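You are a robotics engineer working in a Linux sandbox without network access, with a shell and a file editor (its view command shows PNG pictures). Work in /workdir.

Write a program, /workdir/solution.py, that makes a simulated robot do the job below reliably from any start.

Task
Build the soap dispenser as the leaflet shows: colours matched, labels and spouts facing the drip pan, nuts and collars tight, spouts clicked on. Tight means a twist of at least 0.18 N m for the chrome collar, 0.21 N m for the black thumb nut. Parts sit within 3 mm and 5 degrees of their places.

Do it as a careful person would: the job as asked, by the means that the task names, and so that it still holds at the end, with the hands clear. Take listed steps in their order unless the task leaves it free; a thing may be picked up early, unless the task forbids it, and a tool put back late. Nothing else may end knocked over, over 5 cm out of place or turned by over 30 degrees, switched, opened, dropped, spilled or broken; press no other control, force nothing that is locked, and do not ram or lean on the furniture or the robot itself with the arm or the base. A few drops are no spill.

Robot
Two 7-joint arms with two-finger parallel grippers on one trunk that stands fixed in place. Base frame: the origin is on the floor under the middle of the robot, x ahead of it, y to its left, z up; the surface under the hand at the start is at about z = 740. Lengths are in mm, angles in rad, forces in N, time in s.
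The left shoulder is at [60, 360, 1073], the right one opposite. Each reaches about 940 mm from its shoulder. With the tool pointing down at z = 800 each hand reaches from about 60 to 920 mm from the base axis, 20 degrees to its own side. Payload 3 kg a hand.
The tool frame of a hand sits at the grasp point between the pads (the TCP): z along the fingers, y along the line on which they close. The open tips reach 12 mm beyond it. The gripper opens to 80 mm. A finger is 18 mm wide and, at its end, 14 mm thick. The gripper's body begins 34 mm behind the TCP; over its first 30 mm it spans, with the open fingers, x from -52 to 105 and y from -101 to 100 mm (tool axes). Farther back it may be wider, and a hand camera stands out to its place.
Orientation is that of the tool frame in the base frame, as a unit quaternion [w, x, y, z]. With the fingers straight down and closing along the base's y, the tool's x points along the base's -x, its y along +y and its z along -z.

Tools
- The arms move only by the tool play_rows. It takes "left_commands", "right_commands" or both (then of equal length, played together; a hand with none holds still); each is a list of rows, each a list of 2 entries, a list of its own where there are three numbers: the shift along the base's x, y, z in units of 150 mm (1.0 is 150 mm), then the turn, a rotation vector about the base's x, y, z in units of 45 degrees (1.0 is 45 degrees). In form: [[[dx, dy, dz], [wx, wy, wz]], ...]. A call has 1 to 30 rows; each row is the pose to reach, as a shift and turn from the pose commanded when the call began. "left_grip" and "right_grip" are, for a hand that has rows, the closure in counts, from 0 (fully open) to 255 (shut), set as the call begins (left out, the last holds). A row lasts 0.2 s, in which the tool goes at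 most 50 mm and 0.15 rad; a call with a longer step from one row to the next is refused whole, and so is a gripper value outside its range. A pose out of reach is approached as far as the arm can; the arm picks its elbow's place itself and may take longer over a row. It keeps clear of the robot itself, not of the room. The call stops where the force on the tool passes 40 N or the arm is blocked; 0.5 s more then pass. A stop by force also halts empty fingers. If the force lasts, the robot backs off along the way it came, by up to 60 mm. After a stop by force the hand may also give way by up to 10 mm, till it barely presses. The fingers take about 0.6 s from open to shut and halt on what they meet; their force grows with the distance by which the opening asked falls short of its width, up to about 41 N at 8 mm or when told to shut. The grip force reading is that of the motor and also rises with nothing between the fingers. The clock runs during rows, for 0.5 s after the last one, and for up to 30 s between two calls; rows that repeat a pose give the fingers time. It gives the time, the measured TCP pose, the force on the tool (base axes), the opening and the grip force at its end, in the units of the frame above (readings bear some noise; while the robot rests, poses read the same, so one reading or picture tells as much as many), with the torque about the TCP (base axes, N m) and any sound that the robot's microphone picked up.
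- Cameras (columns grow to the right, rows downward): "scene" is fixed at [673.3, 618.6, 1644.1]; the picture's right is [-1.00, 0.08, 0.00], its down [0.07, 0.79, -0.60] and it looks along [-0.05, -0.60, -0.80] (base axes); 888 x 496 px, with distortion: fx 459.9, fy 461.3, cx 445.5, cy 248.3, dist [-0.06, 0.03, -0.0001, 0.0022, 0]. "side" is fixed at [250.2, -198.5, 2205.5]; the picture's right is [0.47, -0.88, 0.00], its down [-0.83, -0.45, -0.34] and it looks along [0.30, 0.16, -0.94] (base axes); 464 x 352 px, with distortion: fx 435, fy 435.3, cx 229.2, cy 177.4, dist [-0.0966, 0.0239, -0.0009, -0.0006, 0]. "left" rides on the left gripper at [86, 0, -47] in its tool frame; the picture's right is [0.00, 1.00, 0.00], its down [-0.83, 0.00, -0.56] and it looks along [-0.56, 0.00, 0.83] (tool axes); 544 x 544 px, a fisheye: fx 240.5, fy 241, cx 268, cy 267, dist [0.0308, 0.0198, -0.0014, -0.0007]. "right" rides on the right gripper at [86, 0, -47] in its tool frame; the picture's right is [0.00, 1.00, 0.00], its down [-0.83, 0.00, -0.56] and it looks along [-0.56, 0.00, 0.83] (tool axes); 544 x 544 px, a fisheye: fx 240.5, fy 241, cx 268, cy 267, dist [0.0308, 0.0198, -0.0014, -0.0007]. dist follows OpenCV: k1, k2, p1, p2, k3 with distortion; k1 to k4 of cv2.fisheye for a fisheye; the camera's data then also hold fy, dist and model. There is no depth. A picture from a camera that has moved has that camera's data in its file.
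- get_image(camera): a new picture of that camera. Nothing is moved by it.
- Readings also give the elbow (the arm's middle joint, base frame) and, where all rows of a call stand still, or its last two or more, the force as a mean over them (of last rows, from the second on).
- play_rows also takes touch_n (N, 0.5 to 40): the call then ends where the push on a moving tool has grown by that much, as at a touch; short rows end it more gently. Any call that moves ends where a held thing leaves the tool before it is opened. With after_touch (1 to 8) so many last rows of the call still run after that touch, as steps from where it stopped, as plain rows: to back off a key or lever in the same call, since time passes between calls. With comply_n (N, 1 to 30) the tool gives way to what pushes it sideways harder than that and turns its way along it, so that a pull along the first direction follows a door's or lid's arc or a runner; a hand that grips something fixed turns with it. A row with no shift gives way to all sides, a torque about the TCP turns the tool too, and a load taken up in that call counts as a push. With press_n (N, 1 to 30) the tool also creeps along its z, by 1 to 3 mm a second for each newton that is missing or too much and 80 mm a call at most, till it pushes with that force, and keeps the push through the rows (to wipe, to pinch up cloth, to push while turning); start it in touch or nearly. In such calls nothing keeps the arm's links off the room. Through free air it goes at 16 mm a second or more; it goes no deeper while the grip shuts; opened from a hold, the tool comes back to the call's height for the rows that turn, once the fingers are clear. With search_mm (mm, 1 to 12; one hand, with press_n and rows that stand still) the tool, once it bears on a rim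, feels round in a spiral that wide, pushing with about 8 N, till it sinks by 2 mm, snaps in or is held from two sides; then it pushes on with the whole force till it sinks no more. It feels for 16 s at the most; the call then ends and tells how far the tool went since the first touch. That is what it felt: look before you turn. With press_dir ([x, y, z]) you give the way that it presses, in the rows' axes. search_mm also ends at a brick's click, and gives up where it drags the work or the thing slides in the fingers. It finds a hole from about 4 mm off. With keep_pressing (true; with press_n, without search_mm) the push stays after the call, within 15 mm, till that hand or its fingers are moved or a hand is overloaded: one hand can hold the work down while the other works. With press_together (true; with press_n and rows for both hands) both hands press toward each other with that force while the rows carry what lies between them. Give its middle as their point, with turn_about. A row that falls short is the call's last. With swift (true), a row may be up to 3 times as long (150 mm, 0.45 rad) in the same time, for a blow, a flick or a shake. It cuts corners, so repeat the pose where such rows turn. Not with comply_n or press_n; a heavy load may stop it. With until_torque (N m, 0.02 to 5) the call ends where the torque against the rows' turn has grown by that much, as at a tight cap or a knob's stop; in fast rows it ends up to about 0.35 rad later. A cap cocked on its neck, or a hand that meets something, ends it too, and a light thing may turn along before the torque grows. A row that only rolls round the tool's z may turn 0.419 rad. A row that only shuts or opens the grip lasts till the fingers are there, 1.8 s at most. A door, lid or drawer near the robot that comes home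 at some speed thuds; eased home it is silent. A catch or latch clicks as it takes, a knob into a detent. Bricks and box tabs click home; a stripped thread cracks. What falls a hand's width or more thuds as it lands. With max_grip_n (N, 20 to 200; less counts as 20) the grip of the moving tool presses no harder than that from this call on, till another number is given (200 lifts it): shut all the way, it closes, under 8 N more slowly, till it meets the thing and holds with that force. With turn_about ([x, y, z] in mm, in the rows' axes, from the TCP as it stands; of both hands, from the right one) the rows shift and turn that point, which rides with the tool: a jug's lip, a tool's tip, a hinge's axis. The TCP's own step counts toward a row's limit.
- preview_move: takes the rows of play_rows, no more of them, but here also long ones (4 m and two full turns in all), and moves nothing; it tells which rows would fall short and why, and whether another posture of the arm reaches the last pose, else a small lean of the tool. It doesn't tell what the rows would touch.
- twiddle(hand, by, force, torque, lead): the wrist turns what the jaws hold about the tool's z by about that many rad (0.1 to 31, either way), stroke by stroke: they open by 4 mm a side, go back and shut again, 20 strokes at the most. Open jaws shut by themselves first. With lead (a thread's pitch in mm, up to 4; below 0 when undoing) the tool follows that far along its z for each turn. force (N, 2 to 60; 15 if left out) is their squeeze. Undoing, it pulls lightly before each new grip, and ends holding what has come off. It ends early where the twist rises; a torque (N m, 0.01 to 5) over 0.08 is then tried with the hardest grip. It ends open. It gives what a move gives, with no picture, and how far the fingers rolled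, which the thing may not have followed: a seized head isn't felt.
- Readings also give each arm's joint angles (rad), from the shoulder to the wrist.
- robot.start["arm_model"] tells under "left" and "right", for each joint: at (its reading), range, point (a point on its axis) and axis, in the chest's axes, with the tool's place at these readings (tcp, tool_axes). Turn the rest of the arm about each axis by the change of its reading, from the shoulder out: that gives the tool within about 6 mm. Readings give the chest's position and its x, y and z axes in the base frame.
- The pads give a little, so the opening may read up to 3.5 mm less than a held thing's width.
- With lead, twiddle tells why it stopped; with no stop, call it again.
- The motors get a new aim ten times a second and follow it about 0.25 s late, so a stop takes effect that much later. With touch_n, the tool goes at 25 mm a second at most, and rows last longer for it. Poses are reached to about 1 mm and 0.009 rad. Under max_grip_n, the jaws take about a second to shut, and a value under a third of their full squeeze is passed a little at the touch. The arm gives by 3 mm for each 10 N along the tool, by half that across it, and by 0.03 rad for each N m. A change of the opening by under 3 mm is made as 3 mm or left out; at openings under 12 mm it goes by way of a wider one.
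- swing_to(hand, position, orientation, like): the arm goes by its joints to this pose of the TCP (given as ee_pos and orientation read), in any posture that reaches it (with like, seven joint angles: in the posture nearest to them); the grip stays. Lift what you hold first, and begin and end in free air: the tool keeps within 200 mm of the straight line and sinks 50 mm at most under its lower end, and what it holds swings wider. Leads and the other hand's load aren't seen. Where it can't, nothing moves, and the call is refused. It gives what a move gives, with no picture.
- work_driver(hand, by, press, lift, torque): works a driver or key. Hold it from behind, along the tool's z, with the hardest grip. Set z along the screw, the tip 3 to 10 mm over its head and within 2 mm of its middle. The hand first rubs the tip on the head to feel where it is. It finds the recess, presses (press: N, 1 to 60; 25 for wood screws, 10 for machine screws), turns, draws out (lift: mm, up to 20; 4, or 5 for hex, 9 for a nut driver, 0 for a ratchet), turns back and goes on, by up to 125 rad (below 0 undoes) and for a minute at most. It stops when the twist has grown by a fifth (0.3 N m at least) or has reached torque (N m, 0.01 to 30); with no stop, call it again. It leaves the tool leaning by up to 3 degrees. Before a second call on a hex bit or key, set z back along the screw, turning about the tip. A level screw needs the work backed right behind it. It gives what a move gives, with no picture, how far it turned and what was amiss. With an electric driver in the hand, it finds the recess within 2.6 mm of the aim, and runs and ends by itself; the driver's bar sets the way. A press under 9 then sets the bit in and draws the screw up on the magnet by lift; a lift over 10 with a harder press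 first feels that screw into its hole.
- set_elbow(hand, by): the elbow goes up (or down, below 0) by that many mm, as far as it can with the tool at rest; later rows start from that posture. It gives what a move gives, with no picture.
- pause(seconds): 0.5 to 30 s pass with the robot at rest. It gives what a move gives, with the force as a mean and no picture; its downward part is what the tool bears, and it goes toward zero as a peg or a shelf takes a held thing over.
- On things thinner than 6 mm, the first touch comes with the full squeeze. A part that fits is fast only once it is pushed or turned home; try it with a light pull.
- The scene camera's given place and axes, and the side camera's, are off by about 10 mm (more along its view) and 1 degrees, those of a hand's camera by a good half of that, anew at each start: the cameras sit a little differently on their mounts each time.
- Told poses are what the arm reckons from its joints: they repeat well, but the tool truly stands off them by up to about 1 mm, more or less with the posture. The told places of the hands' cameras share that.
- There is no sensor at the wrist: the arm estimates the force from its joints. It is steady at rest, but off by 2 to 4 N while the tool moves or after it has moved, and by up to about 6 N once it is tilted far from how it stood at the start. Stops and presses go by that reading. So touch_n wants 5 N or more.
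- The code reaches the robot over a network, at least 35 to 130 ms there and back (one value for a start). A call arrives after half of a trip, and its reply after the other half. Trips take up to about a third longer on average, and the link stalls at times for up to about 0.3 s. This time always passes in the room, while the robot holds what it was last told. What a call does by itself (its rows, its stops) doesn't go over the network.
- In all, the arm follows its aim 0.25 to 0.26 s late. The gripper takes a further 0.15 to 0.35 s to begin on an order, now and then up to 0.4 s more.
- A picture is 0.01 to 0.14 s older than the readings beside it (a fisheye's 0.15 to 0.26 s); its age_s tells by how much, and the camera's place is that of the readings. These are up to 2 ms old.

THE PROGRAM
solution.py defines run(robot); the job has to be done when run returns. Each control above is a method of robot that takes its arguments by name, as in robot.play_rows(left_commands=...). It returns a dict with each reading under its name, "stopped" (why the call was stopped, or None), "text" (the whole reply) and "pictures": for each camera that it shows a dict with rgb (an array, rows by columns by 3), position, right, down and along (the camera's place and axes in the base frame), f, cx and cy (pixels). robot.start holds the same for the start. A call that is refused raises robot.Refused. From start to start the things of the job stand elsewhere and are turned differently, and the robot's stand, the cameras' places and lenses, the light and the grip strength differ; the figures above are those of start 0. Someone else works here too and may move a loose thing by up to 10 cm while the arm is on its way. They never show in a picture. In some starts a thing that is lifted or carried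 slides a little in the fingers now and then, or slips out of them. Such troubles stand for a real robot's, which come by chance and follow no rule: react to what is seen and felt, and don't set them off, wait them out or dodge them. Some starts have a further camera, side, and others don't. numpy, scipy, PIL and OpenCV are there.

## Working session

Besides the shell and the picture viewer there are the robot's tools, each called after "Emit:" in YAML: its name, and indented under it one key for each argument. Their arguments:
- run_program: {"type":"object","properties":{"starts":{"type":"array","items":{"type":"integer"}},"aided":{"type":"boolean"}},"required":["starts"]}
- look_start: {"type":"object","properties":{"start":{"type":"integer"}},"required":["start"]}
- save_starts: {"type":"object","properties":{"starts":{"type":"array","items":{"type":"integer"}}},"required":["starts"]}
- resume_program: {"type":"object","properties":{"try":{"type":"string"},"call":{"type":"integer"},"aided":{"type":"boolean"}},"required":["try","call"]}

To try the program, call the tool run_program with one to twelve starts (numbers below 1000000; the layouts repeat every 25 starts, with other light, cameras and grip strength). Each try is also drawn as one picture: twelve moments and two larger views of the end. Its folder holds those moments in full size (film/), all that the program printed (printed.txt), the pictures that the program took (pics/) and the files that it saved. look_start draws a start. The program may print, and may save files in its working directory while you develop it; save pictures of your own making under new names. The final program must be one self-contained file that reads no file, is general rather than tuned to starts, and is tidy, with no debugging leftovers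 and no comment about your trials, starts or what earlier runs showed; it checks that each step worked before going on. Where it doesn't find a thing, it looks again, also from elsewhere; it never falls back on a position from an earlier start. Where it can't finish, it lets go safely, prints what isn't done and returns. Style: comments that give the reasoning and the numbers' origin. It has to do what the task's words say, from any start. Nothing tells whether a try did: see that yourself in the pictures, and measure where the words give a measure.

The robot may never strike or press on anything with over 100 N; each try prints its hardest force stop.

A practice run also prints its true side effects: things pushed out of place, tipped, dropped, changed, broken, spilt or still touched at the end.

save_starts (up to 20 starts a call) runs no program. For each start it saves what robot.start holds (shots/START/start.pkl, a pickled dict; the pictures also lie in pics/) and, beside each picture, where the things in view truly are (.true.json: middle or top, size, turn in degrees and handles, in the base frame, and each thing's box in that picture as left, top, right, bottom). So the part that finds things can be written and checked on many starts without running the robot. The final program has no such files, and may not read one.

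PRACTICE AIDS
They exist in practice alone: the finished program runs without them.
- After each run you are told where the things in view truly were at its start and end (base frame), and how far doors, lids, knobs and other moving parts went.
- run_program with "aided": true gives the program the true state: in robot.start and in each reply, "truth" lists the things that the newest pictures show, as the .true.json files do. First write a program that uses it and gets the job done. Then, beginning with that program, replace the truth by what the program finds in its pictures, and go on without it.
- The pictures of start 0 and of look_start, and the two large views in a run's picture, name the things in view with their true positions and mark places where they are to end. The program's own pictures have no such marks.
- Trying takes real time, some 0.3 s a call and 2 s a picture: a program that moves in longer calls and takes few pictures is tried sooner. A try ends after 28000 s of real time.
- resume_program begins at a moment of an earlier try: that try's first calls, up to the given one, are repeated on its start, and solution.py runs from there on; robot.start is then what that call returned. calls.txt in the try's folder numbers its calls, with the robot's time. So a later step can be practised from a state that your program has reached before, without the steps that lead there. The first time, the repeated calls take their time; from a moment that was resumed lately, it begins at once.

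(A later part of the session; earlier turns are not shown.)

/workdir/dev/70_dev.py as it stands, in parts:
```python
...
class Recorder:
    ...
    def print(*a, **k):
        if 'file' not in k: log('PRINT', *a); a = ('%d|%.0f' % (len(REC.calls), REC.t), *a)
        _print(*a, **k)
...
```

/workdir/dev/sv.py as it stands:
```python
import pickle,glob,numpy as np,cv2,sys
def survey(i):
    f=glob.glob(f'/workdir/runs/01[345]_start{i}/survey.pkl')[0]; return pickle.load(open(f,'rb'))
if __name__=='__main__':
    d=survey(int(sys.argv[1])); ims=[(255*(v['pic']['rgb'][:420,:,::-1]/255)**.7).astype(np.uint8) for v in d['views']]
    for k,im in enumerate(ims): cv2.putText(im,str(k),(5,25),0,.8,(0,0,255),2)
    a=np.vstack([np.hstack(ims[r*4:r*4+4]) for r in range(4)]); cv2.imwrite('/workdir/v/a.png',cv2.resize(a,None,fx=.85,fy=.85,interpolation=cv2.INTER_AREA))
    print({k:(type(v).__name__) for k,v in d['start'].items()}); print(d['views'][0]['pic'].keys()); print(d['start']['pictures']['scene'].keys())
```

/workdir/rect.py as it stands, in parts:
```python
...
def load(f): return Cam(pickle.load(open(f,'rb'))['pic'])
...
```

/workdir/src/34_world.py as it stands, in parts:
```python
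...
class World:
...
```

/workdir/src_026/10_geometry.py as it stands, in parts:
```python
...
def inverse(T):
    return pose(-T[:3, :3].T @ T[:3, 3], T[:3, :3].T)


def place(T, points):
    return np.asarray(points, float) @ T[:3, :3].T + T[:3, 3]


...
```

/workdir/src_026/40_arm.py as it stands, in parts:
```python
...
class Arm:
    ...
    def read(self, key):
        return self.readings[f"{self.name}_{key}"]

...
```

```bash
cd /workdir && cat src/30_vision.py | head -230
```

```text
# --------------------------------------------------------------------------------------------
# Seeing: pictures of the hand cameras, and fitting models to the edges in them.
# --------------------------------------------------------------------------------------------

# Hue (degrees), how far from it still counts, and the least saturation.
HUES = {"teal": (178, 24, 0.16), "orange": (28, 13, 0.36), "green": (128, 27, 0.22), "purple": (272, 35, 0.2)}
TONES = [*HUES, "black"]


def sample(image, uv):
    uv = np.asarray(uv, np.float32)
    return cv2.remap(image, uv[..., 0], uv[..., 1], cv2.INTER_LINEAR)


class Camera:
    """What is learnt about a hand's camera: how it sits on its mount, how far its arm stands off
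    the told poses, and its colour cast."""

    def __init__(self):
        self.nominal, self.mount, self.drift, self.whites = None, np.eye(4), np.eye(4), []

    def balance(self, rgb):
        """Scale the colours so that the table, the largest pale thing in view, is a neutral 180."""
        pixels = rgb[::6, ::6].reshape(-1, 3).astype(np.float32)
        pale = pixels[pixels.min(1) > np.percentile(pixels.min(1), 88)]
        if len(self.whites) < 9:                                 # close-ups show too little table
            self.whites.append(np.median(pale, axis=0))
        return rgb * (180 / np.median(self.whites, axis=0)).astype(np.float32)


class View:
    """One picture of a fisheye camera."""

    def __init__(self, picture, camera, tool, gap):
        # The camera is rigid with the tool, so its place follows from the tool's: the fingers and
        # what they hold then always stand at the same place in the picture.
        if camera.nominal is None:
            axes = Rotation.from_matrix(np.transpose([picture[k] for k in ("right", "down", "along")]))
            camera.nominal = inverse(tool) @ pose(picture["position"], axes.as_matrix())
        self.told, self.camera = tool @ camera.nominal, camera
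        self.focal, self.centre = np.array([picture["f"], picture["fy"]]), np.array([picture["cx"], picture["cy"]])
        self.dist = [*picture["dist"][::-1], 1]
        self.tool, self.hand = tool, hand_solids(gap).only(slice(0, 5)).at(tool)
        self.image = cv2.GaussianBlur(camera.balance(picture["rgb"]), (0, 0), 0.6)
        # Most of a picture is smooth, so the median step between pixels is the grain.
        middle = self.image[100:300, 100:440]
        self.grain = max(float(np.median(np.linalg.norm(np.diff(middle, axis=0), axis=-1))), 1.5)
        hue, saturation, value = cv2.split(cv2.cvtColor(cv2.GaussianBlur(self.image, (0, 0), 0.8), cv2.COLOR_RGB2HSV))
        tones = [np.clip((spread - np.abs(wrap(hue - middle))) / 8 + 0.5, 0, 1)
                 * np.clip((saturation - least) / 0.1 + 0.5, 0, 1) * np.clip(value / 15 - 1, 0, 1)
                 for middle, spread, least in HUES.values()]
        tones.append(np.clip((85 - value) / 25, 0, 1) * np.clip((0.35 - saturation) / 0.1, 0, 1))
        self.tones = {name: (255 * t).astype(np.uint8) for name, t in zip(TONES, tones)}

    def moved(self, tool):
        """The same camera with its open hand at another pose, to tell what it would see there."""
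        view = copy.copy(self)
        view.told, view.hand = tool @ self.camera.nominal, hand_solids(80).only(slice(0, 5)).at(tool)
        return view

    @property
    def T(self):
        return self.camera.drift @ self.told @ self.camera.mount

    @property
    def eye(self):
        return self.T[:3, 3]

    def project(self, points):
        c = place(inverse(self.T), points)
        r = np.hypot(c[..., 0], c[..., 1]) + 1e-9
        angle = np.arctan2(r, c[..., 2])
        scale = angle * np.polyval(self.dist, np.minimum(angle, 1.6) ** 2) / r
        return c[..., :2] * scale[..., None] * self.focal + self.centre

    def rays(self, uv):
        """Sight lines in the camera's own axes."""
        q = (uv - self.centre) / self.focal
        angle = bent = np.linalg.norm(q, axis=-1, keepdims=True) + 1e-12
        for _ in range(6):
            angle = bent / np.polyval(self.dist, angle ** 2)
        return np.concatenate([q * np.sin(angle) / bent, np.cos(angle)], -1)

    def sees(self, points, margin=1.5):
        """Which points lie inside the picture's circle and are not behind the hand."""
        uv = self.project(points)
        size = np.array(self.image.shape[1::-1])
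        inside = (np.linalg.norm(uv - self.centre, axis=-1) < 1.18 * self.focal[0]) & ((uv > 5) & (uv < size - 6)).all(-1)
        inside[inside] = ~self.hand.hide(points[inside], self.eye, margin)
        return inside

    def contour(self, shape, T, others):
        """The shape's visible edge points, with their pixels, directions there and outward normals.
        The other solids may hide it; None says that nothing does, not even the hand."""
        points, tangent, outward, outline, _ = shape.contour(T, self.eye)
        keep = np.ones(len(points), bool)
        if others is not None:
            keep = self.sees(points)
            keep[keep] = ~(shape.solids.at(T) + others).hide(points[keep], self.eye)
        points, uv = points[keep], self.project(points[keep])
        along = self.project(points + 0.3 * tangent[keep]) - uv
        # An edge seen end on has many points in few pixels: they count for less.
        weight = np.minimum(np.linalg.norm(along, axis=1) / 0.3, 1)
        along = unit(along)
        across = np.stack([-along[:, 1], along[:, 0]], 1)
        across[((self.project(points + 0.3 * outward[keep]) - uv) * across).sum(1) < 0] *= -1
        return points, uv, along, across, outline[keep], weight

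    def match(self, shape, T, others, reach, tone=None):
        """Look across each model edge for an edge in the picture, within reach (pixels).

        Returns the model points, the planes through the eye and the edges found (as normals in
        the camera's axes), and weights. With a tone, only edges where that tone ends count.
        """
        points, uv, along, across, outline, weight = self.contour(shape, T, others)
        if not len(points):
            return points, points, weight
        steps = np.arange(-reach - 1, reach + 1.01, 0.5)
        image = self.image if tone is None else self.tones[tone]
        profile = sum(sample(image, uv[:, None] + across[:, None] * steps[:, None] + k * along[:, None])
                      .astype(np.float32) for k in (-1.5, 0, 1.5)) / 3
        fall = profile[:, :-2] - profile[:, 2:]
        slope = np.linalg.norm(fall, axis=-1) / self.grain if tone is None else fall * outline[:, None] / 8
        peak = (slope[:, 1:-1] >= slope[:, 2:]) & (slope[:, 1:-1] > slope[:, :-2]) & (slope[:, 1:-1] > 1.5)
        merit = peak * np.clip(slope[:, 1:-1], 0, 16) ** 0.7 * np.exp(-0.5 * (steps[2:-2] / (0.6 * reach)) ** 2)
        i = np.flatnonzero(peak.any(1))
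        j = merit[i].argmax(1) + 1
        before, at, after = slope[i, j - 1], slope[i, j], slope[i, j + 1]
        found = uv[i] + across[i] * (steps[j + 1] + 0.25 * (before - after) / (before - 2 * at + after - 1e-6))[:, None]
        planes = unit(np.cross(self.rays(found), self.rays(found + 0.5 * along[i])))
        return points[i], planes, weight[i] * np.minimum(at / 6, 1)

    def residuals(self, points, planes):
        """Pixels between model points and the edges found, and how these change with a small
        screw motion of the points in the base frame, and of the camera in its own."""
        local = place(inverse(self.T), points)
        normal = planes * self.focal[0] / np.linalg.norm(local, axis=1, keepdims=True)
        world = normal @ self.T[:3, :3].T
        return (local * normal).sum(1), np.hstack([world, np.cross(points, world)]), -np.hstack([normal, np.cross(local, normal)])

    def evidence(self, shape, T, others, tone=None):
        """How well the picture bears the shape out: (sum of agreement, sum of weights).

        An edge that runs the model's way counts up to +1, one across it -1, so that clutter gives 0.
        """
        points, uv, along, across, outline, weight = self.contour(shape, T, others)
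        if not len(points):
            return 0.0, 0.0
        spots = uv[:, None] + across[:, None] * np.array([-0.6, 0, 0.6])[:, None]
        a, b = (((sample(self.image, spots + 0.7 * d[:, None]) - sample(self.image, spots - 0.7 * d[:, None])) ** 2)
                .sum(-1).mean(-1) for d in (across, along))
        agreement = (a - b) / (a + b + (4 * self.grain) ** 2)
        if tone:
            inside = sample(self.tones[tone], uv[:, None] + across[:, None] * np.array([-2.5, -1.2, 2.0])[:, None]) / 255
            agreement *= np.where(outline, inside[:, :2].max(1), inside.max(1))
        weight = weight * (200 / np.linalg.norm(points - self.eye, axis=1)) ** 2
        return float(agreement @ weight), float(weight.sum())


def robust_step(residual, slopes, weight, prior, offset, scale):
    """The step that best removes the residuals, with outliers set aside and a prior held to."""
    step = np.zeros(len(offset))
    for _ in range(5):
        w = weight / (1 + ((residual + slopes @ step) / scale) ** 2) ** 2
        step = -np.linalg.solve(slopes.T @ (slopes * w[:, None]) + prior, slopes.T @ (w * residual) + prior @ offset)
    return step


def lever(frame):
    """Turns a small screw motion in the frame's axes, about its origin, into one in the base frame."""
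    R, p = frame[:3, :3], frame[:3, 3]
    return np.block([[R, np.cross(p, R.T).T], [np.zeros((3, 3)), R]])


def stiffness(doubt):
    """The prior for doubts given in mm and degrees."""
    return np.diag(1 / np.r_[doubt[:3], np.radians(doubt[3:])] ** 2)


def fit(shape, T, views, others, doubt, frame=None, reaches=(5, 4, 3, 2, 1.5), tone=None):
    """Refine a pose. The doubt in it is given along and about the axes of the frame."""
    frame = shift(T[:3, 3]) if frame is None else frame
    moved = np.eye(4)
    for reach in reaches:
        now = frame @ moved @ inverse(frame) @ T
        rows = []
        for view in views:
            points, planes, weight = view.match(shape, now, others, reach, tone)
            residual, slopes, _ = view.residuals(points, planes)
            rows.append((residual, slopes @ lever(frame), weight))
        moved = screw(robust_step(*map(np.concatenate, zip(*rows)), stiffness(doubt), unscrew(moved), 0.3 * reach)) @ moved
    return frame @ moved @ inverse(frame) @ T


def calibrate(views, things, others, reaches, tone=None, mounts=True):
    """Fit the cameras' mounts and the arms' drifts together with the places of things that lie flat."""
    cameras = list({view.camera: None for view in views})
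    n, m = len(things), len(cameras)
    # The task puts a hand's camera about 6 mm and half a degree off, and the tool 1 mm.
    doubts = ([(50, 50, 1e-3, 1e-3, 1e-3, 20)] * n + [(3, 3, 3, 0.3, 0.3, 0.3)] * m
              + [(0.3, 0.3, 0.3, 0.02, 0.02, 0.02)] * m)
    prior = np.diag(np.concatenate([np.diag(stiffness(d)) for d in doubts]))
    middle = shift(things[0].T[:3, 3])
    for reach in reaches:
        rows = []
        for (k, thing), view in itertools.product(enumerate(things), views):
            points, planes, weight = view.match(thing.shape, thing.T, others(thing), reach, tone)
            residual, by_motion, by_mount = view.residuals(points, planes)
            slopes, c = np.zeros((len(points), n + 2 * m, 6)), cameras.index(view.camera)
            slopes[:, k] = by_motion @ lever(shift(thing.T[:3, 3]))
            slopes[:, n + c], slopes[:, n + m + c] = by_mount * mounts, -by_motion @ lever(middle)
            rows.append((residual, slopes.reshape(-1, 6 * len(doubts)), weight))
        so_far = ([np.zeros(6)] * n + [unscrew(c.mount) * mounts for c in cameras]
                  + [unscrew(inverse(middle) @ c.drift @ middle) for c in cameras])
        steps = robust_step(*map(np.concatenate, zip(*rows)), prior, np.concatenate(so_far), 0.3 * reach)
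        steps = [screw(step) for step in steps.reshape(-1, 6)]
        for thing, step in zip(things, steps):
            thing.T = about(thing.T[:3, 3], step) @ thing.T
        for c, camera in enumerate(cameras):
            camera.mount = camera.mount @ steps[n + c]
            camera.drift = about(middle[:3, 3], steps[n + m + c]) @ camera.drift


def centre_on_pads(camera, views):
    """Correct a camera's place by its view of the pads, which the arm's own errors don't touch."""
    shifts = []
    for view in views:
        if view.camera is camera:
```

```bash
cd /workdir && cat dev/fake.py | cut -c1-240; ls dev | tr '\n' ' '
```

```text
# kinematic stand-in: checks row limits, code paths and clearances; no vision
import sys,os; os.chdir('/workdir')
exec(open('/workdir/dev/env.py').read().replace('[1-5]*','[1-6]*'))
class Fake:
    class Refused(Exception): pass
    def __init__(s,i):
        s.start=pickle.load(open(f'shots/{i}/start.pkl','rb')); s.rd={k:v for k,v in s.start.items() if k.startswith(('left','right'))}; s.t=0; s.n=0; s.worst=(1e3,); s.turned=0; s.rng=np.random.default_rng(i)
    def play_rows(s,**k):
        h='left' if 'left_commands' in k else 'right'; arm=s.job.arms[h=='right']; A=arm.told; prev=A; rows=k[h+'_commands']; assert len(rows)<=30; s.n+=1; s.t+=.6+.2*len(rows); stopped=None; heard=''
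        fr=sys._getframe(2); names=[]
        frames=[]
        while fr: names.append(fr.f_code.co_name); frames.append(fr); fr=fr.f_back
        gap=s.rd[h+'_finger_gap']
        if h+'_grip' in k: gap=80*(1-k[h+'_grip']/255); gap=arm.width-.5 if gap<1 else gap; s.t+=.5*(len(rows)==1)
        w=s.job.world; sol=w.solids() if w.mat.T is not None and 'travel' in names else None
        for d,r in rows:
            T=pose(A[:3,3]+150*np.array(d),screw(np.r_[0,0,0,np.array(r)*np.pi/4])[:3,:3]@A[:3,:3]); mm,dg=apart(prev,T)
            if mm>50 or dg>(24 if 'tighten' in names and 'travel' not in names else 8.59): print('STEP',mm,dg,names[:4])
            l,g,_=arm.posture(T)
            if (l<1 or g<10) and w.mat.T is not None: print('REACH %.1f %.1f'%(l,g),T[:3,3].round(),names[:4]); break
            if sol is not None:
                P=place(T,hand_solids(gap).skin(12))
                if arm.part: P=np.r_[P,place(T@arm.hold,arm.part.kind.skin[::7])]
                s.worst=min(s.worst,(float(round(sol.distance(P).min(),1)),s.n,names[2:4]))
            prev=T
        if 'touch_n' in k and 'lower' in names and ('set_down' in names or 'insert' in names) and fr_enough(sys._getframe(2))>5: T=raised(T,7); stopped='touch'
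        if 'snap' in names: heard='snap'
        if names[1]=='rake' and 'touch_n' in k:
            p=[f.f_locals['part'] for f in frames if f.f_code.co_name=='rake'][0]; a,b=(place(S@arm.hold,(0,0,-90))[:2] for S in (A,T)); c=p.T[:2,3]+s.rng.normal(0,1.5,2)
            for u in np.linspace(0,1,80):
                q=a+(b-a)*u; d=c-q
                if np.linalg.norm(d)<14.25: c=q+unit(.6*unit(d)+.4*unit(d+.0*(b-a)))*14.25
            p.T=about(np.r_[c,0],turn(Z,s.rng.normal(0,15)))@shift(*(c-p.T[:2,3]),0)@p.T; s.ev.append('rake*(%.0f,%.0f)'%(c[0],c[1]-w.base.T[1,3]))
        j=list(s.rd[h+'_joint angles']); 
        if 'until_torque' in k:
            p=[f.f_locals['part'] for f in frames if f.f_code.co_name=='tighten'][0]; th=THREADS[p.kind.name]
            if p.turned>th.turn: stopped='torque'; T=A
        q=Rotation.from_matrix(T[:3,:3]).as_quat(); s.rd.update({h+'_ee_pos':list(T[:3,3]),h+'_orientation':[q[3],*q[:3]],h+'_finger_gap':gap,h+'_joint angles':j,h+'_finger_force':20 if gap<79 else 0})
        return dict(s.rd,stopped=stopped,heard=heard)
    def set_elbow(s,**k): return {}
def fr_enough(f): return f.f_locals.get('enough',0)
src=open('dev/p1.py').read(); exec(src[src.index('def desc'):src.index('def sim')])
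def go(i):
    r=Fake(i); j=Job(r); r.job=j; w=j.world; c=pickle.load(open('dev/cal.pkl','rb'))[i]; rng=np.random.default_rng(i); t0=time.time(); ev=r.ev=[]
    def begin():
        w.mat.T=c['mat']
        for p,T in zip(w.parts,pickle.load(open(f'dev/w{i}.pkl','rb'))): p.T=T
        for f in w.flasks: f.T=f.T@turn(Z,90*rng.integers(4))
        for p in w.parts: p.faces=None
    def look(arm,T=None,gap=None):
        if T is not None: j.park(j.arms[arm is j.arms[0]]); j.travel(arm,T,gap,rest=2)
        r.t+=.3
    globals()['log']=lambda *a:None; j.look_round=lambda *a,**k:[]; j.begin=begin; j.look=look; w.refine=lambda p,T,*a:(1,T); w.evidence=lambda *a:1; j.inspect=lambda p,v=None:setattr(p,'inspected',True); w.refine_base=lambda v:(1,w.base.T)
    w.refine_perched=lambda *a:None; w.refine_swivelled=lambda p,T,*a,**k:(1,T@turn(Z,4*(rng.random()<.5 and p in w.spouts and sys._getframe(2).f_code.co_name=='fit_in' and sys._getframe(1).f_code.co_name=='verify')))
    pk=j.pick
    def pick(p,m): ev.append(p.kind.name[:3]+m.arm.name[0].upper()*1+'' +('' if m.final else '*')); pk(p,m)
    j.pick=pick
    def find(p):
        if p.T is None: p.T=p.last; globals()['G']=j.planner.grasps; print(i,p.name,why(w,j.planner,p,p.seat),[(q.name,q.middle.round()) for q in w.loose(p) if q.solids.distance(p.middle[None])[0]<200]); raise KeyError
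    j.find=find
    if os.environ.get('V'):
        pl=j.planner.plan
        def plan(p,goal,aside=False,away=()):
            m=pl(p,goal,aside,away); print('plan',p.name,p.middle.round(),aside,m and (m.arm.name,desc(m.start@m.grasp),desc(m.to@m.grasp),m.final,m.to[:3,3].round(),round(m.cost,1))); return m
        j.planner.plan=plan
    try: j.build()
    except KeyError: pass
    except Trouble as e: print('STOP',e)
    print(i,'t %.0f calls %d cpu %.0f'%(r.t,r.n,time.time()-t0),r.worst,' '.join(e for e in ev if '*' in e),flush=True)
if __name__=='__main__':
    for a in sys.argv[1:]: go(int(a))
70_dev.py 75_exp.py 76_exp.py 77_drop.py all.sh b1.py b2.py c1.py c2.py c3.py c4.py c5.py cal.pkl cal.py cal2.py cal3.py e1.py env.py f1.py f2.py f3.py f4.py f5.py fake.py fall.sh fing.pkl g1.py h1.py h10.py h2.py h9.py j1.py k1.py k2.py k3.py k4.py k5.py l1.py l2.py n1.py n2.py n3.py n4.py n5.py n6.py o1.py p1.py p10.py p11.py p12.py p13.py p2.py p7.py p8.py p9.py pall.sh pics.py q1.py q2.py q3.py q4.py q5.py q6.py r1.py r2.py r3.py r4.py r5.py r6.py r7.py r8.py r9.py rec.py s1.py s10.py s2.py s3.py s4.py s9.py sub.py survey.py sv.py t1.py t2.py t3.py t4.py t5.py t6.py v1.py w0.pkl w1.pkl w10.pkl w11.pkl w12.pkl w13.pkl w14.pkl w15.pkl w16.pkl w17.pkl w18.pkl w19.pkl w2.pkl w20.pkl w21.pkl w22.pkl w23.pkl w24.pkl w3.pkl w4.pkl w5.pkl w6.pkl w7.pkl w8.pkl w9.pkl 
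```

```bash
cd /workdir && for f in p7 p8 p9 p10 p11 p12 p13; do echo "== $f: $(head -3 dev/$f.py | cut -c1-170 | tr '\n' '~')"; done; cat dev/fall.sh; cat dev/env.py | cut -c1-200; python - <<'EOF'
exec(open('/workdir/dev/env.py').read().replace('[1-5]*','[1-6]*'))
W=World(); C=pickle.load(open('dev/cal.pkl','rb'))
for k,p in enumerate(W.parts):
    if p.kind.name in('leaflet',): continue
    A=[]
    for i in range(25):
        T=pickle.load(open(f'dev/w{i}.pkl','rb'))[k]
        if T is not None: A.append(np.r_[place(inverse(C[i]['mat'])@T,p.kind.middle),T[2,2]])
    A=np.array(A); print(p.name,len(A),'x',np.percentile(A[:,0],[0,50,100]).round(),'y',np.percentile(A[:,1],[0,50,100]).round(),'tilted',(A[:,3]<.997).sum(),'lying',(A[:,3]<.7).sum())
print([tuple(C[i]['mat'][:2,3].round().tolist()) for i in range(25)])
EOF
```

```text
== p7: import sys; sys.argv=sys.argv[:1]~exec(open('/workdir/dev/p1.py').read())~def built(w):~
== p8: import sys; sys.argv=sys.argv[:1]~exec(open('/workdir/dev/p1.py').read())~kind=KINDS['spout']; g=G[kind]~
== p9: # share of fallen poses that a hand can take: python dev/p9.py kind [n]~import sys; ARG=sys.argv[1:]; sys.argv=sys.argv[:1]~exec(open('/workdir/dev/p1.py').read())~
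== p10: import sys; A0=sys.argv[1:]; sys.argv=sys.argv[:1]~exec(open('/workdir/dev/p9.py').read().split("if __name__")[0].replace("exec(open('/workdir/dev/p1.py').read())","exec(open('/workdir/dev/p1.py').read().split('if __name_~kind=KINDS['flask']; base=list(GRIPS['flask'])~
== p11: # for fallen poses with no take: can a shut hand's tip reach the top of the part (drag)?~import sys; A0=sys.argv[1:]; sys.argv=sys.argv[:1]~exec(open('/workdir/dev/p9.py').read().split("if __name__")[0].replace("exec(open('/workdir/dev/p1.py').read())","exec(open('/workdir/dev/p1.py').read().split('if __name_~
== p12: import sys; A0=sys.argv[1:]; sys.argv=sys.argv[:1]~exec(open('/workdir/dev/p9.py').read().split("if __name__")[0].replace("exec(open('/workdir/dev/p1.py').read())","exec(open('/workdir/dev/p1.py').read().split('if __name_~for name in A0[0].split(','):~
== p13: # improvised grasps: coverage of the poses that have no usual take~import sys; A0=sys.argv[1:]; sys.argv=sys.argv[:1]~exec(open('/workdir/dev/p9.py').read().split("if __name__")[0].replace("exec(open('/workdir/dev/p1.py').read())","exec(open('/workdir/dev/p1.py').read().split('if __name_~
export OMP_NUM_THREADS=1; cd /workdir; (python dev/fake.py $(seq 0 12) > v/o1.txt 2>&1 & python dev/fake.py $(seq 13 24) > v/o2.txt 2>&1; wait); cat v/o1.txt v/o2.txt | cut -c1-260
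import sys,time,pickle,glob,types
sys.path[:0]=['/workdir','/workdir/dev']
for f in sorted(glob.glob('/workdir/src/[1-5]*.py')): exec(compile(open(f).read(),f,'exec'))
from sv import survey
cv2.setNumThreads(1); np.set_printoptions(precision=2,suppress=True,linewidth=160)
def load_views(i):
    d=survey(i); cams={'left':Camera(),'right':Camera()}
    return d,cams,[View(v['pic'],cams[v['hand']],v['pose'],v['gap']) for v in d['views']]
def overlay(v,items,scale=4,pad=12,gamma=.7,others=Solids(),box=None):
    pts=[v.contour(sh,T,others)[1] for sh,T in items]; uv=np.concatenate(pts)
    if not len(uv): return np.zeros((10,10,3),np.uint8)
    lo=np.maximum(uv.min(0)-pad,0).astype(int); hi=np.minimum(uv.max(0)+pad,543).astype(int)
    if box is not None: lo,hi=np.array(box[:2]),np.array(box[2:])
    if scale>20: scale=scale/max(hi-lo)
    im=(255*np.clip(v.image[lo[1]:hi[1],lo[0]:hi[0],::-1]/255,0,1)**gamma).astype(np.uint8); im=cv2.resize(im,None,fx=scale,fy=scale,interpolation=cv2.INTER_CUBIC)
    for p in uv: cv2.circle(im,tuple((((p-lo+.5)*scale-.5)*16).astype(int)),13,(0,0,255),-1,cv2.LINE_AA,4)
    return im
def mosaic(ims,W=1600):
    rows=[];cur=[]
    for i in ims:
        i=i[:,:W]
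        if sum(c.shape[1]+3 for c in cur)+i.shape[1]>W and cur: rows.append(cur);cur=[]
        cur.append(i)
    rows.append(cur); out=[]
    for r in rows:
        h=max(i.shape[0] for i in r); x=np.hstack([cv2.copyMakeBorder(i,0,h-i.shape[0]+3,0,3,0) for i in r]); out.append(cv2.copyMakeBorder(x,0,0,0,max(0,W+3-x.shape[1]),0)[:,:W+3])
    return np.vstack(out)
def label(im,t):
    im=np.ascontiguousarray(im); cv2.putText(im,str(t),(3,13),0,.42,(0,0,0),3); cv2.putText(im,str(t),(3,13),0,.42,(0,255,255),1); return im
def ortho(views,z,x0,x1,y0,y1,step=1.,power=3):
    xs=np.arange(x1,x0,-step); ys=np.arange(y1,y0,-step); P=np.stack([*np.meshgrid(xs,ys,indexing='ij'),np.full((len(xs),len(ys)),z)],-1)
    acc=0;W=1e-30
    for v in views:
        c=P[::6,::6]; m=cv2.resize(v.sees(c.reshape(-1,3),5).reshape(c.shape[:2]).astype(np.float32),P.shape[1::-1])>.99
        d=P-v.eye; r=np.linalg.norm(d,axis=-1); w=(m*(-d[...,2]/r*200/r).clip(0)**power)[...,None]
        acc=acc+w*sample(v.image,v.project(P)); W=W+w
    return (255*np.clip(acc/W/255,0,1)**.8).astype(np.uint8)[...,::-1]
def calibrated(i):
    d,cams,V=load_views(i); c=pickle.load(open('/workdir/dev/cal.pkl','rb'))[i]
    for h in cams: cams[h].mount,cams[h].drift=c['mount'][h],c['drift'][h]
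    for v,e in zip(V,d['views']): v.hand=hand_solids(e['gap']).only(slice(0,5)).at(v.camera.drift@e['pose'])
    return d,c,V
base 25 x [1. 1. 1.] y [-1. -0.  1.] tilted 0 lying 0
bar 25 x [123. 123. 123.] y [-1. -0.  1.] tilted 0 lying 0
green tile 25 x [-121. -120. -120.] y [344. 345. 346.] tilted 0 lying 0
orange tile 25 x [-121. -120. -120.] y [204. 205. 206.] tilted 0 lying 0
purple tile 25 x [-121. -120. -120.] y [274. 275. 276.] tilted 0 lying 0
pump 25 x [110. 110. 111.] y [-231. -230. -229.] tilted 0 lying 0
pump 25 x [110. 110. 111.] y [-286. -285. -284.] tilted 0 lying 0
pump 25 x [110. 110. 111.] y [-341. -341. -339.] tilted 0 lying 0
green flask 25 x [-138.   88.  146.] y [212. 279. 427.] tilted 0 lying 0
orange flask 25 x [-66.  97. 150.] y [228. 354. 449.] tilted 1 lying 1
purple flask 25 x [ 37. 130. 211.] y [192. 205. 372.] tilted 6 lying 0
pan 25 x [-168. -125. -106.] y [-51.  -0.  66.] tilted 1 lying 0
grid 25 x [-154. -118.  108.] y [-401. -303. -215.] tilted 1 lying 0
green spout 25 x [-172.   23.  134.] y [-486. -410. -212.] tilted 5 lying 2
orange spout 25 x [-125.    2.  108.] y [-230. -209.  -96.] tilted 0 lying 0
purple spout 25 x [-176.   27.  111.] y [-486. -414. -231.] tilted 2 lying 2
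nut 25 x [-180.  -50.  105.] y [208. 386. 427.] tilted 1 lying 1
nut 25 x [-168.  -51.  144.] y [222. 320. 418.] tilted 3 lying 0
collar 25 x [-157.   14.  139.] y [210. 287. 424.] tilted 0 lying 0
collar 25 x [-76.  23. 101.] y [210. 347. 426.] tilted 0 lying 0
collar 25 x [-171.  -78.  128.] y [208. 333. 414.] tilted 10 lying 0
[(748.0, -60.0), (748.0, -60.0), (748.0, -59.0), (748.0, -60.0), (748.0, -60.0), (748.0, -60.0), (748.0, -60.0), (748.0, -9.0), (748.0, -59.0), (748.0, -9.0), (748.0, -9.0), (748.0, -59.0), (748.0, -110.0), (748.0, -11.0), (748.0, -59.0), (748.0, -109.0), (748.0, -61.0), (748.0, -60.0), (748.0, -110.0), (748.0, -159.0), (748.0, 39.0), (749.0, -60.0), (748.0, 40.0), (749.0, -59.0), (749.0, -9.0)]
```

```bash
cd /workdir && ls src && wc -l src/*.py && head -40 src/10_geometry.py && grep -n "at the start" src/*.py && awk 'length>140 {print FILENAME": "FNR": "length}' src/*.py
```

```text
10_geometry.py
20_parts.py
30_vision.py
32_search.py
34_world.py
40_arm.py
50_plan.py
55_scout.py
60_job.py
   258 src/10_geometry.py
   266 src/20_parts.py
   234 src/30_vision.py
   126 src/32_search.py
   402 src/34_world.py
   194 src/40_arm.py
   351 src/50_plan.py
   256 src/55_scout.py
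   444 src/60_job.py
  2531 total
import contextlib
import copy
import itertools
import types

import cv2
import numpy as np
from scipy import ndimage
from scipy.optimize import linprog
from scipy.spatial.transform import Rotation
from scipy.stats import siegelslopes

# --------------------------------------------------------------------------------------------
# Geometry. Lengths are in mm, angles in degrees unless said otherwise; a pose is a 4 x 4 matrix.
# --------------------------------------------------------------------------------------------

X, Y, Z = np.eye(3)


def unit(v):
    v = np.asarray(v, float)
    return v / (np.linalg.norm(v, axis=-1, keepdims=True) + 1e-12)


def pose(position=(0, 0, 0), axes=np.eye(3)):
    T = np.eye(4)
    T[:3, :3], T[:3, 3] = axes, position
    return T


def shift(*by):
    return pose(by if len(by) == 3 else by[0])


def raised(T, by):
    return shift(0, 0, by) @ T


def turn(axis, degrees):
    return pose(axes=Rotation.from_rotvec(unit(axis) * np.radians(degrees)).as_matrix())
src/50_plan.py:43:    # Where it lies at the start, only fingers in its holes can lean far enough to reach it.
src/20_parts.py: 157: 143
src/32_search.py: 63: 153
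src/34_world.py: 69: 149
src/50_plan.py: 232: 141
src/50_plan.py: 273: 142
src/50_plan.py: 327: 144
src/55_scout.py: 86: 146
src/60_job.py: 298: 145
```

```bash
cd /workdir && cat mk.sh && cat dev/sub.py && cat dev/fake.py
```

```text
cd /workdir; cat src/*.py > solution.py; [ "$1" = final ] || cat dev/70_dev.py >> solution.py; python -m pyflakes solution.py 2>/dev/null | head; python -c "compile(open('solution.py').read(),'s','exec')"; wc -l solution.py
def sub(f,a,b):
    f='/workdir/src/'+[x for x in __import__('os').listdir('/workdir/src') if x.startswith(str(f))][0]
    s=open(f).read(); assert s.count(a)==1,(f,a,s.count(a)); open(f,'w').write(s.replace(a,b))
# kinematic stand-in: checks row limits, code paths and clearances; no vision
import sys,os; os.chdir('/workdir')
exec(open('/workdir/dev/env.py').read().replace('[1-5]*','[1-6]*'))
class Fake:
    class Refused(Exception): pass
    def __init__(s,i):
        s.start=pickle.load(open(f'shots/{i}/start.pkl','rb')); s.rd={k:v for k,v in s.start.items() if k.startswith(('left','right'))}; s.t=0; s.n=0; s.worst=(1e3,); s.turned=0; s.rng=np.random.default_rng(i)
    def play_rows(s,**k):
        h='left' if 'left_commands' in k else 'right'; arm=s.job.arms[h=='right']; A=arm.told; prev=A; rows=k[h+'_commands']; assert len(rows)<=30; s.n+=1; s.t+=.6+.2*len(rows); stopped=None; heard=''
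        fr=sys._getframe(2); names=[]
        frames=[]
        while fr: names.append(fr.f_code.co_name); frames.append(fr); fr=fr.f_back
        gap=s.rd[h+'_finger_gap']
        if h+'_grip' in k: gap=80*(1-k[h+'_grip']/255); gap=arm.width-.5 if gap<1 else gap; s.t+=.5*(len(rows)==1)
        w=s.job.world; sol=w.solids() if w.mat.T is not None and 'travel' in names else None
        for d,r in rows:
            T=pose(A[:3,3]+150*np.array(d),screw(np.r_[0,0,0,np.array(r)*np.pi/4])[:3,:3]@A[:3,:3]); mm,dg=apart(prev,T)
            if mm>50 or dg>(24 if 'tighten' in names and 'travel' not in names else 8.59): print('STEP',mm,dg,names[:4])
            l,g,_=arm.posture(T)
            if (l<1 or g<10) and w.mat.T is not None: print('REACH %.1f %.1f'%(l,g),T[:3,3].round(),names[:4]); break
            if sol is not None:
                P=place(T,hand_solids(gap).skin(12))
                if arm.part: P=np.r_[P,place(T@arm.hold,arm.part.kind.skin[::7])]
                s.worst=min(s.worst,(float(round(sol.distance(P).min(),1)),s.n,names[2:4]))
            prev=T
        if 'touch_n' in k and 'lower' in names and ('set_down' in names or 'insert' in names) and fr_enough(sys._getframe(2))>5: T=raised(T,7); stopped='touch'
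        if 'snap' in names: heard='snap'
        if names[1]=='rake' and 'touch_n' in k:
            p=[f.f_locals['part'] for f in frames if f.f_code.co_name=='rake'][0]; a,b=(place(S@arm.hold,(0,0,-90))[:2] for S in (A,T)); c=p.T[:2,3]+s.rng.normal(0,1.5,2)
            for u in np.linspace(0,1,80):
                q=a+(b-a)*u; d=c-q
                if np.linalg.norm(d)<14.25: c=q+unit(.6*unit(d)+.4*unit(d+.0*(b-a)))*14.25
            p.T=about(np.r_[c,0],turn(Z,s.rng.normal(0,15)))@shift(*(c-p.T[:2,3]),0)@p.T; s.ev.append('rake*(%.0f,%.0f)'%(c[0],c[1]-w.base.T[1,3]))
        j=list(s.rd[h+'_joint angles']); 
        if 'until_torque' in k:
            p=[f.f_locals['part'] for f in frames if f.f_code.co_name=='tighten'][0]; th=THREADS[p.kind.name]
            if p.turned>th.turn: stopped='torque'; T=A
        q=Rotation.from_matrix(T[:3,:3]).as_quat(); s.rd.update({h+'_ee_pos':list(T[:3,3]),h+'_orientation':[q[3],*q[:3]],h+'_finger_gap':gap,h+'_joint angles':j,h+'_finger_force':20 if gap<79 else 0})
        return dict(s.rd,stopped=stopped,heard=heard)
    def set_elbow(s,**k): return {}
def fr_enough(f): return f.f_locals.get('enough',0)
src=open('dev/p1.py').read(); exec(src[src.index('def desc'):src.index('def sim')])
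def go(i):
    r=Fake(i); j=Job(r); r.job=j; w=j.world; c=pickle.load(open('dev/cal.pkl','rb'))[i]; rng=np.random.default_rng(i); t0=time.time(); ev=r.ev=[]
    def begin():
        w.mat.T=c['mat']
        for p,T in zip(w.parts,pickle.load(open(f'dev/w{i}.pkl','rb'))): p.T=T
        for f in w.flasks: f.T=f.T@turn(Z,90*rng.integers(4))
        for p in w.parts: p.faces=None
    def look(arm,T=None,gap=None):
        if T is not None: j.park(j.arms[arm is j.arms[0]]); j.travel(arm,T,gap,rest=2)
        r.t+=.3
    globals()['log']=lambda *a:None; j.look_round=lambda *a,**k:[]; j.begin=begin; j.look=look; w.refine=lambda p,T,*a:(1,T); w.evidence=lambda *a:1; j.inspect=lambda p,v=None:setattr(p,'inspected',True); w.refine_base=lambda v:(1,w.base.T); w.label_shares=lambda *a:np.array([[0,1.]]*4); j.confirm=j.review=lambda *a:None
    w.refine_perched=lambda *a:None; w.refine_swivelled=lambda p,T,*a,**k:(1,T@turn(Z,4*(rng.random()<.5 and p in w.spouts and sys._getframe(2).f_code.co_name=='fit_in' and sys._getframe(1).f_code.co_name=='verify')))
    pk=j.pick
    def pick(p,m): ev.append(p.kind.name[:3]+m.arm.name[0].upper()*1+'' +('' if m.final else '*')); pk(p,m)
    j.pick=pick
    def find(p):
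        if p.T is None: p.T=p.last; globals()['G']=j.planner.grasps; print(i,p.name,why(w,j.planner,p,p.seat),[(q.name,q.middle.round()) for q in w.loose(p) if q.solids.distance(p.middle[None])[0]<200]); raise KeyError
    j.find=find
    if os.environ.get('V'):
        pl=j.planner.plan
        def plan(p,goal,aside=False,away=()):
            m=pl(p,goal,aside,away); print('plan',p.name,p.middle.round(),aside,m and (m.arm.name,desc(m.start@m.grasp),desc(m.to@m.grasp),m.final,m.to[:3,3].round(),round(m.cost,1))); return m
        j.planner.plan=plan
    try: j.build()
    except KeyError: pass
    except Trouble as e: print('STOP',e)
    print(i,'t %.0f calls %d cpu %.0f'%(r.t,r.n,time.time()-t0),r.worst,' '.join(e for e in ev if '*' in e),flush=True)
if __name__=='__main__':
    for a in sys.argv[1:]: go(int(a))
```

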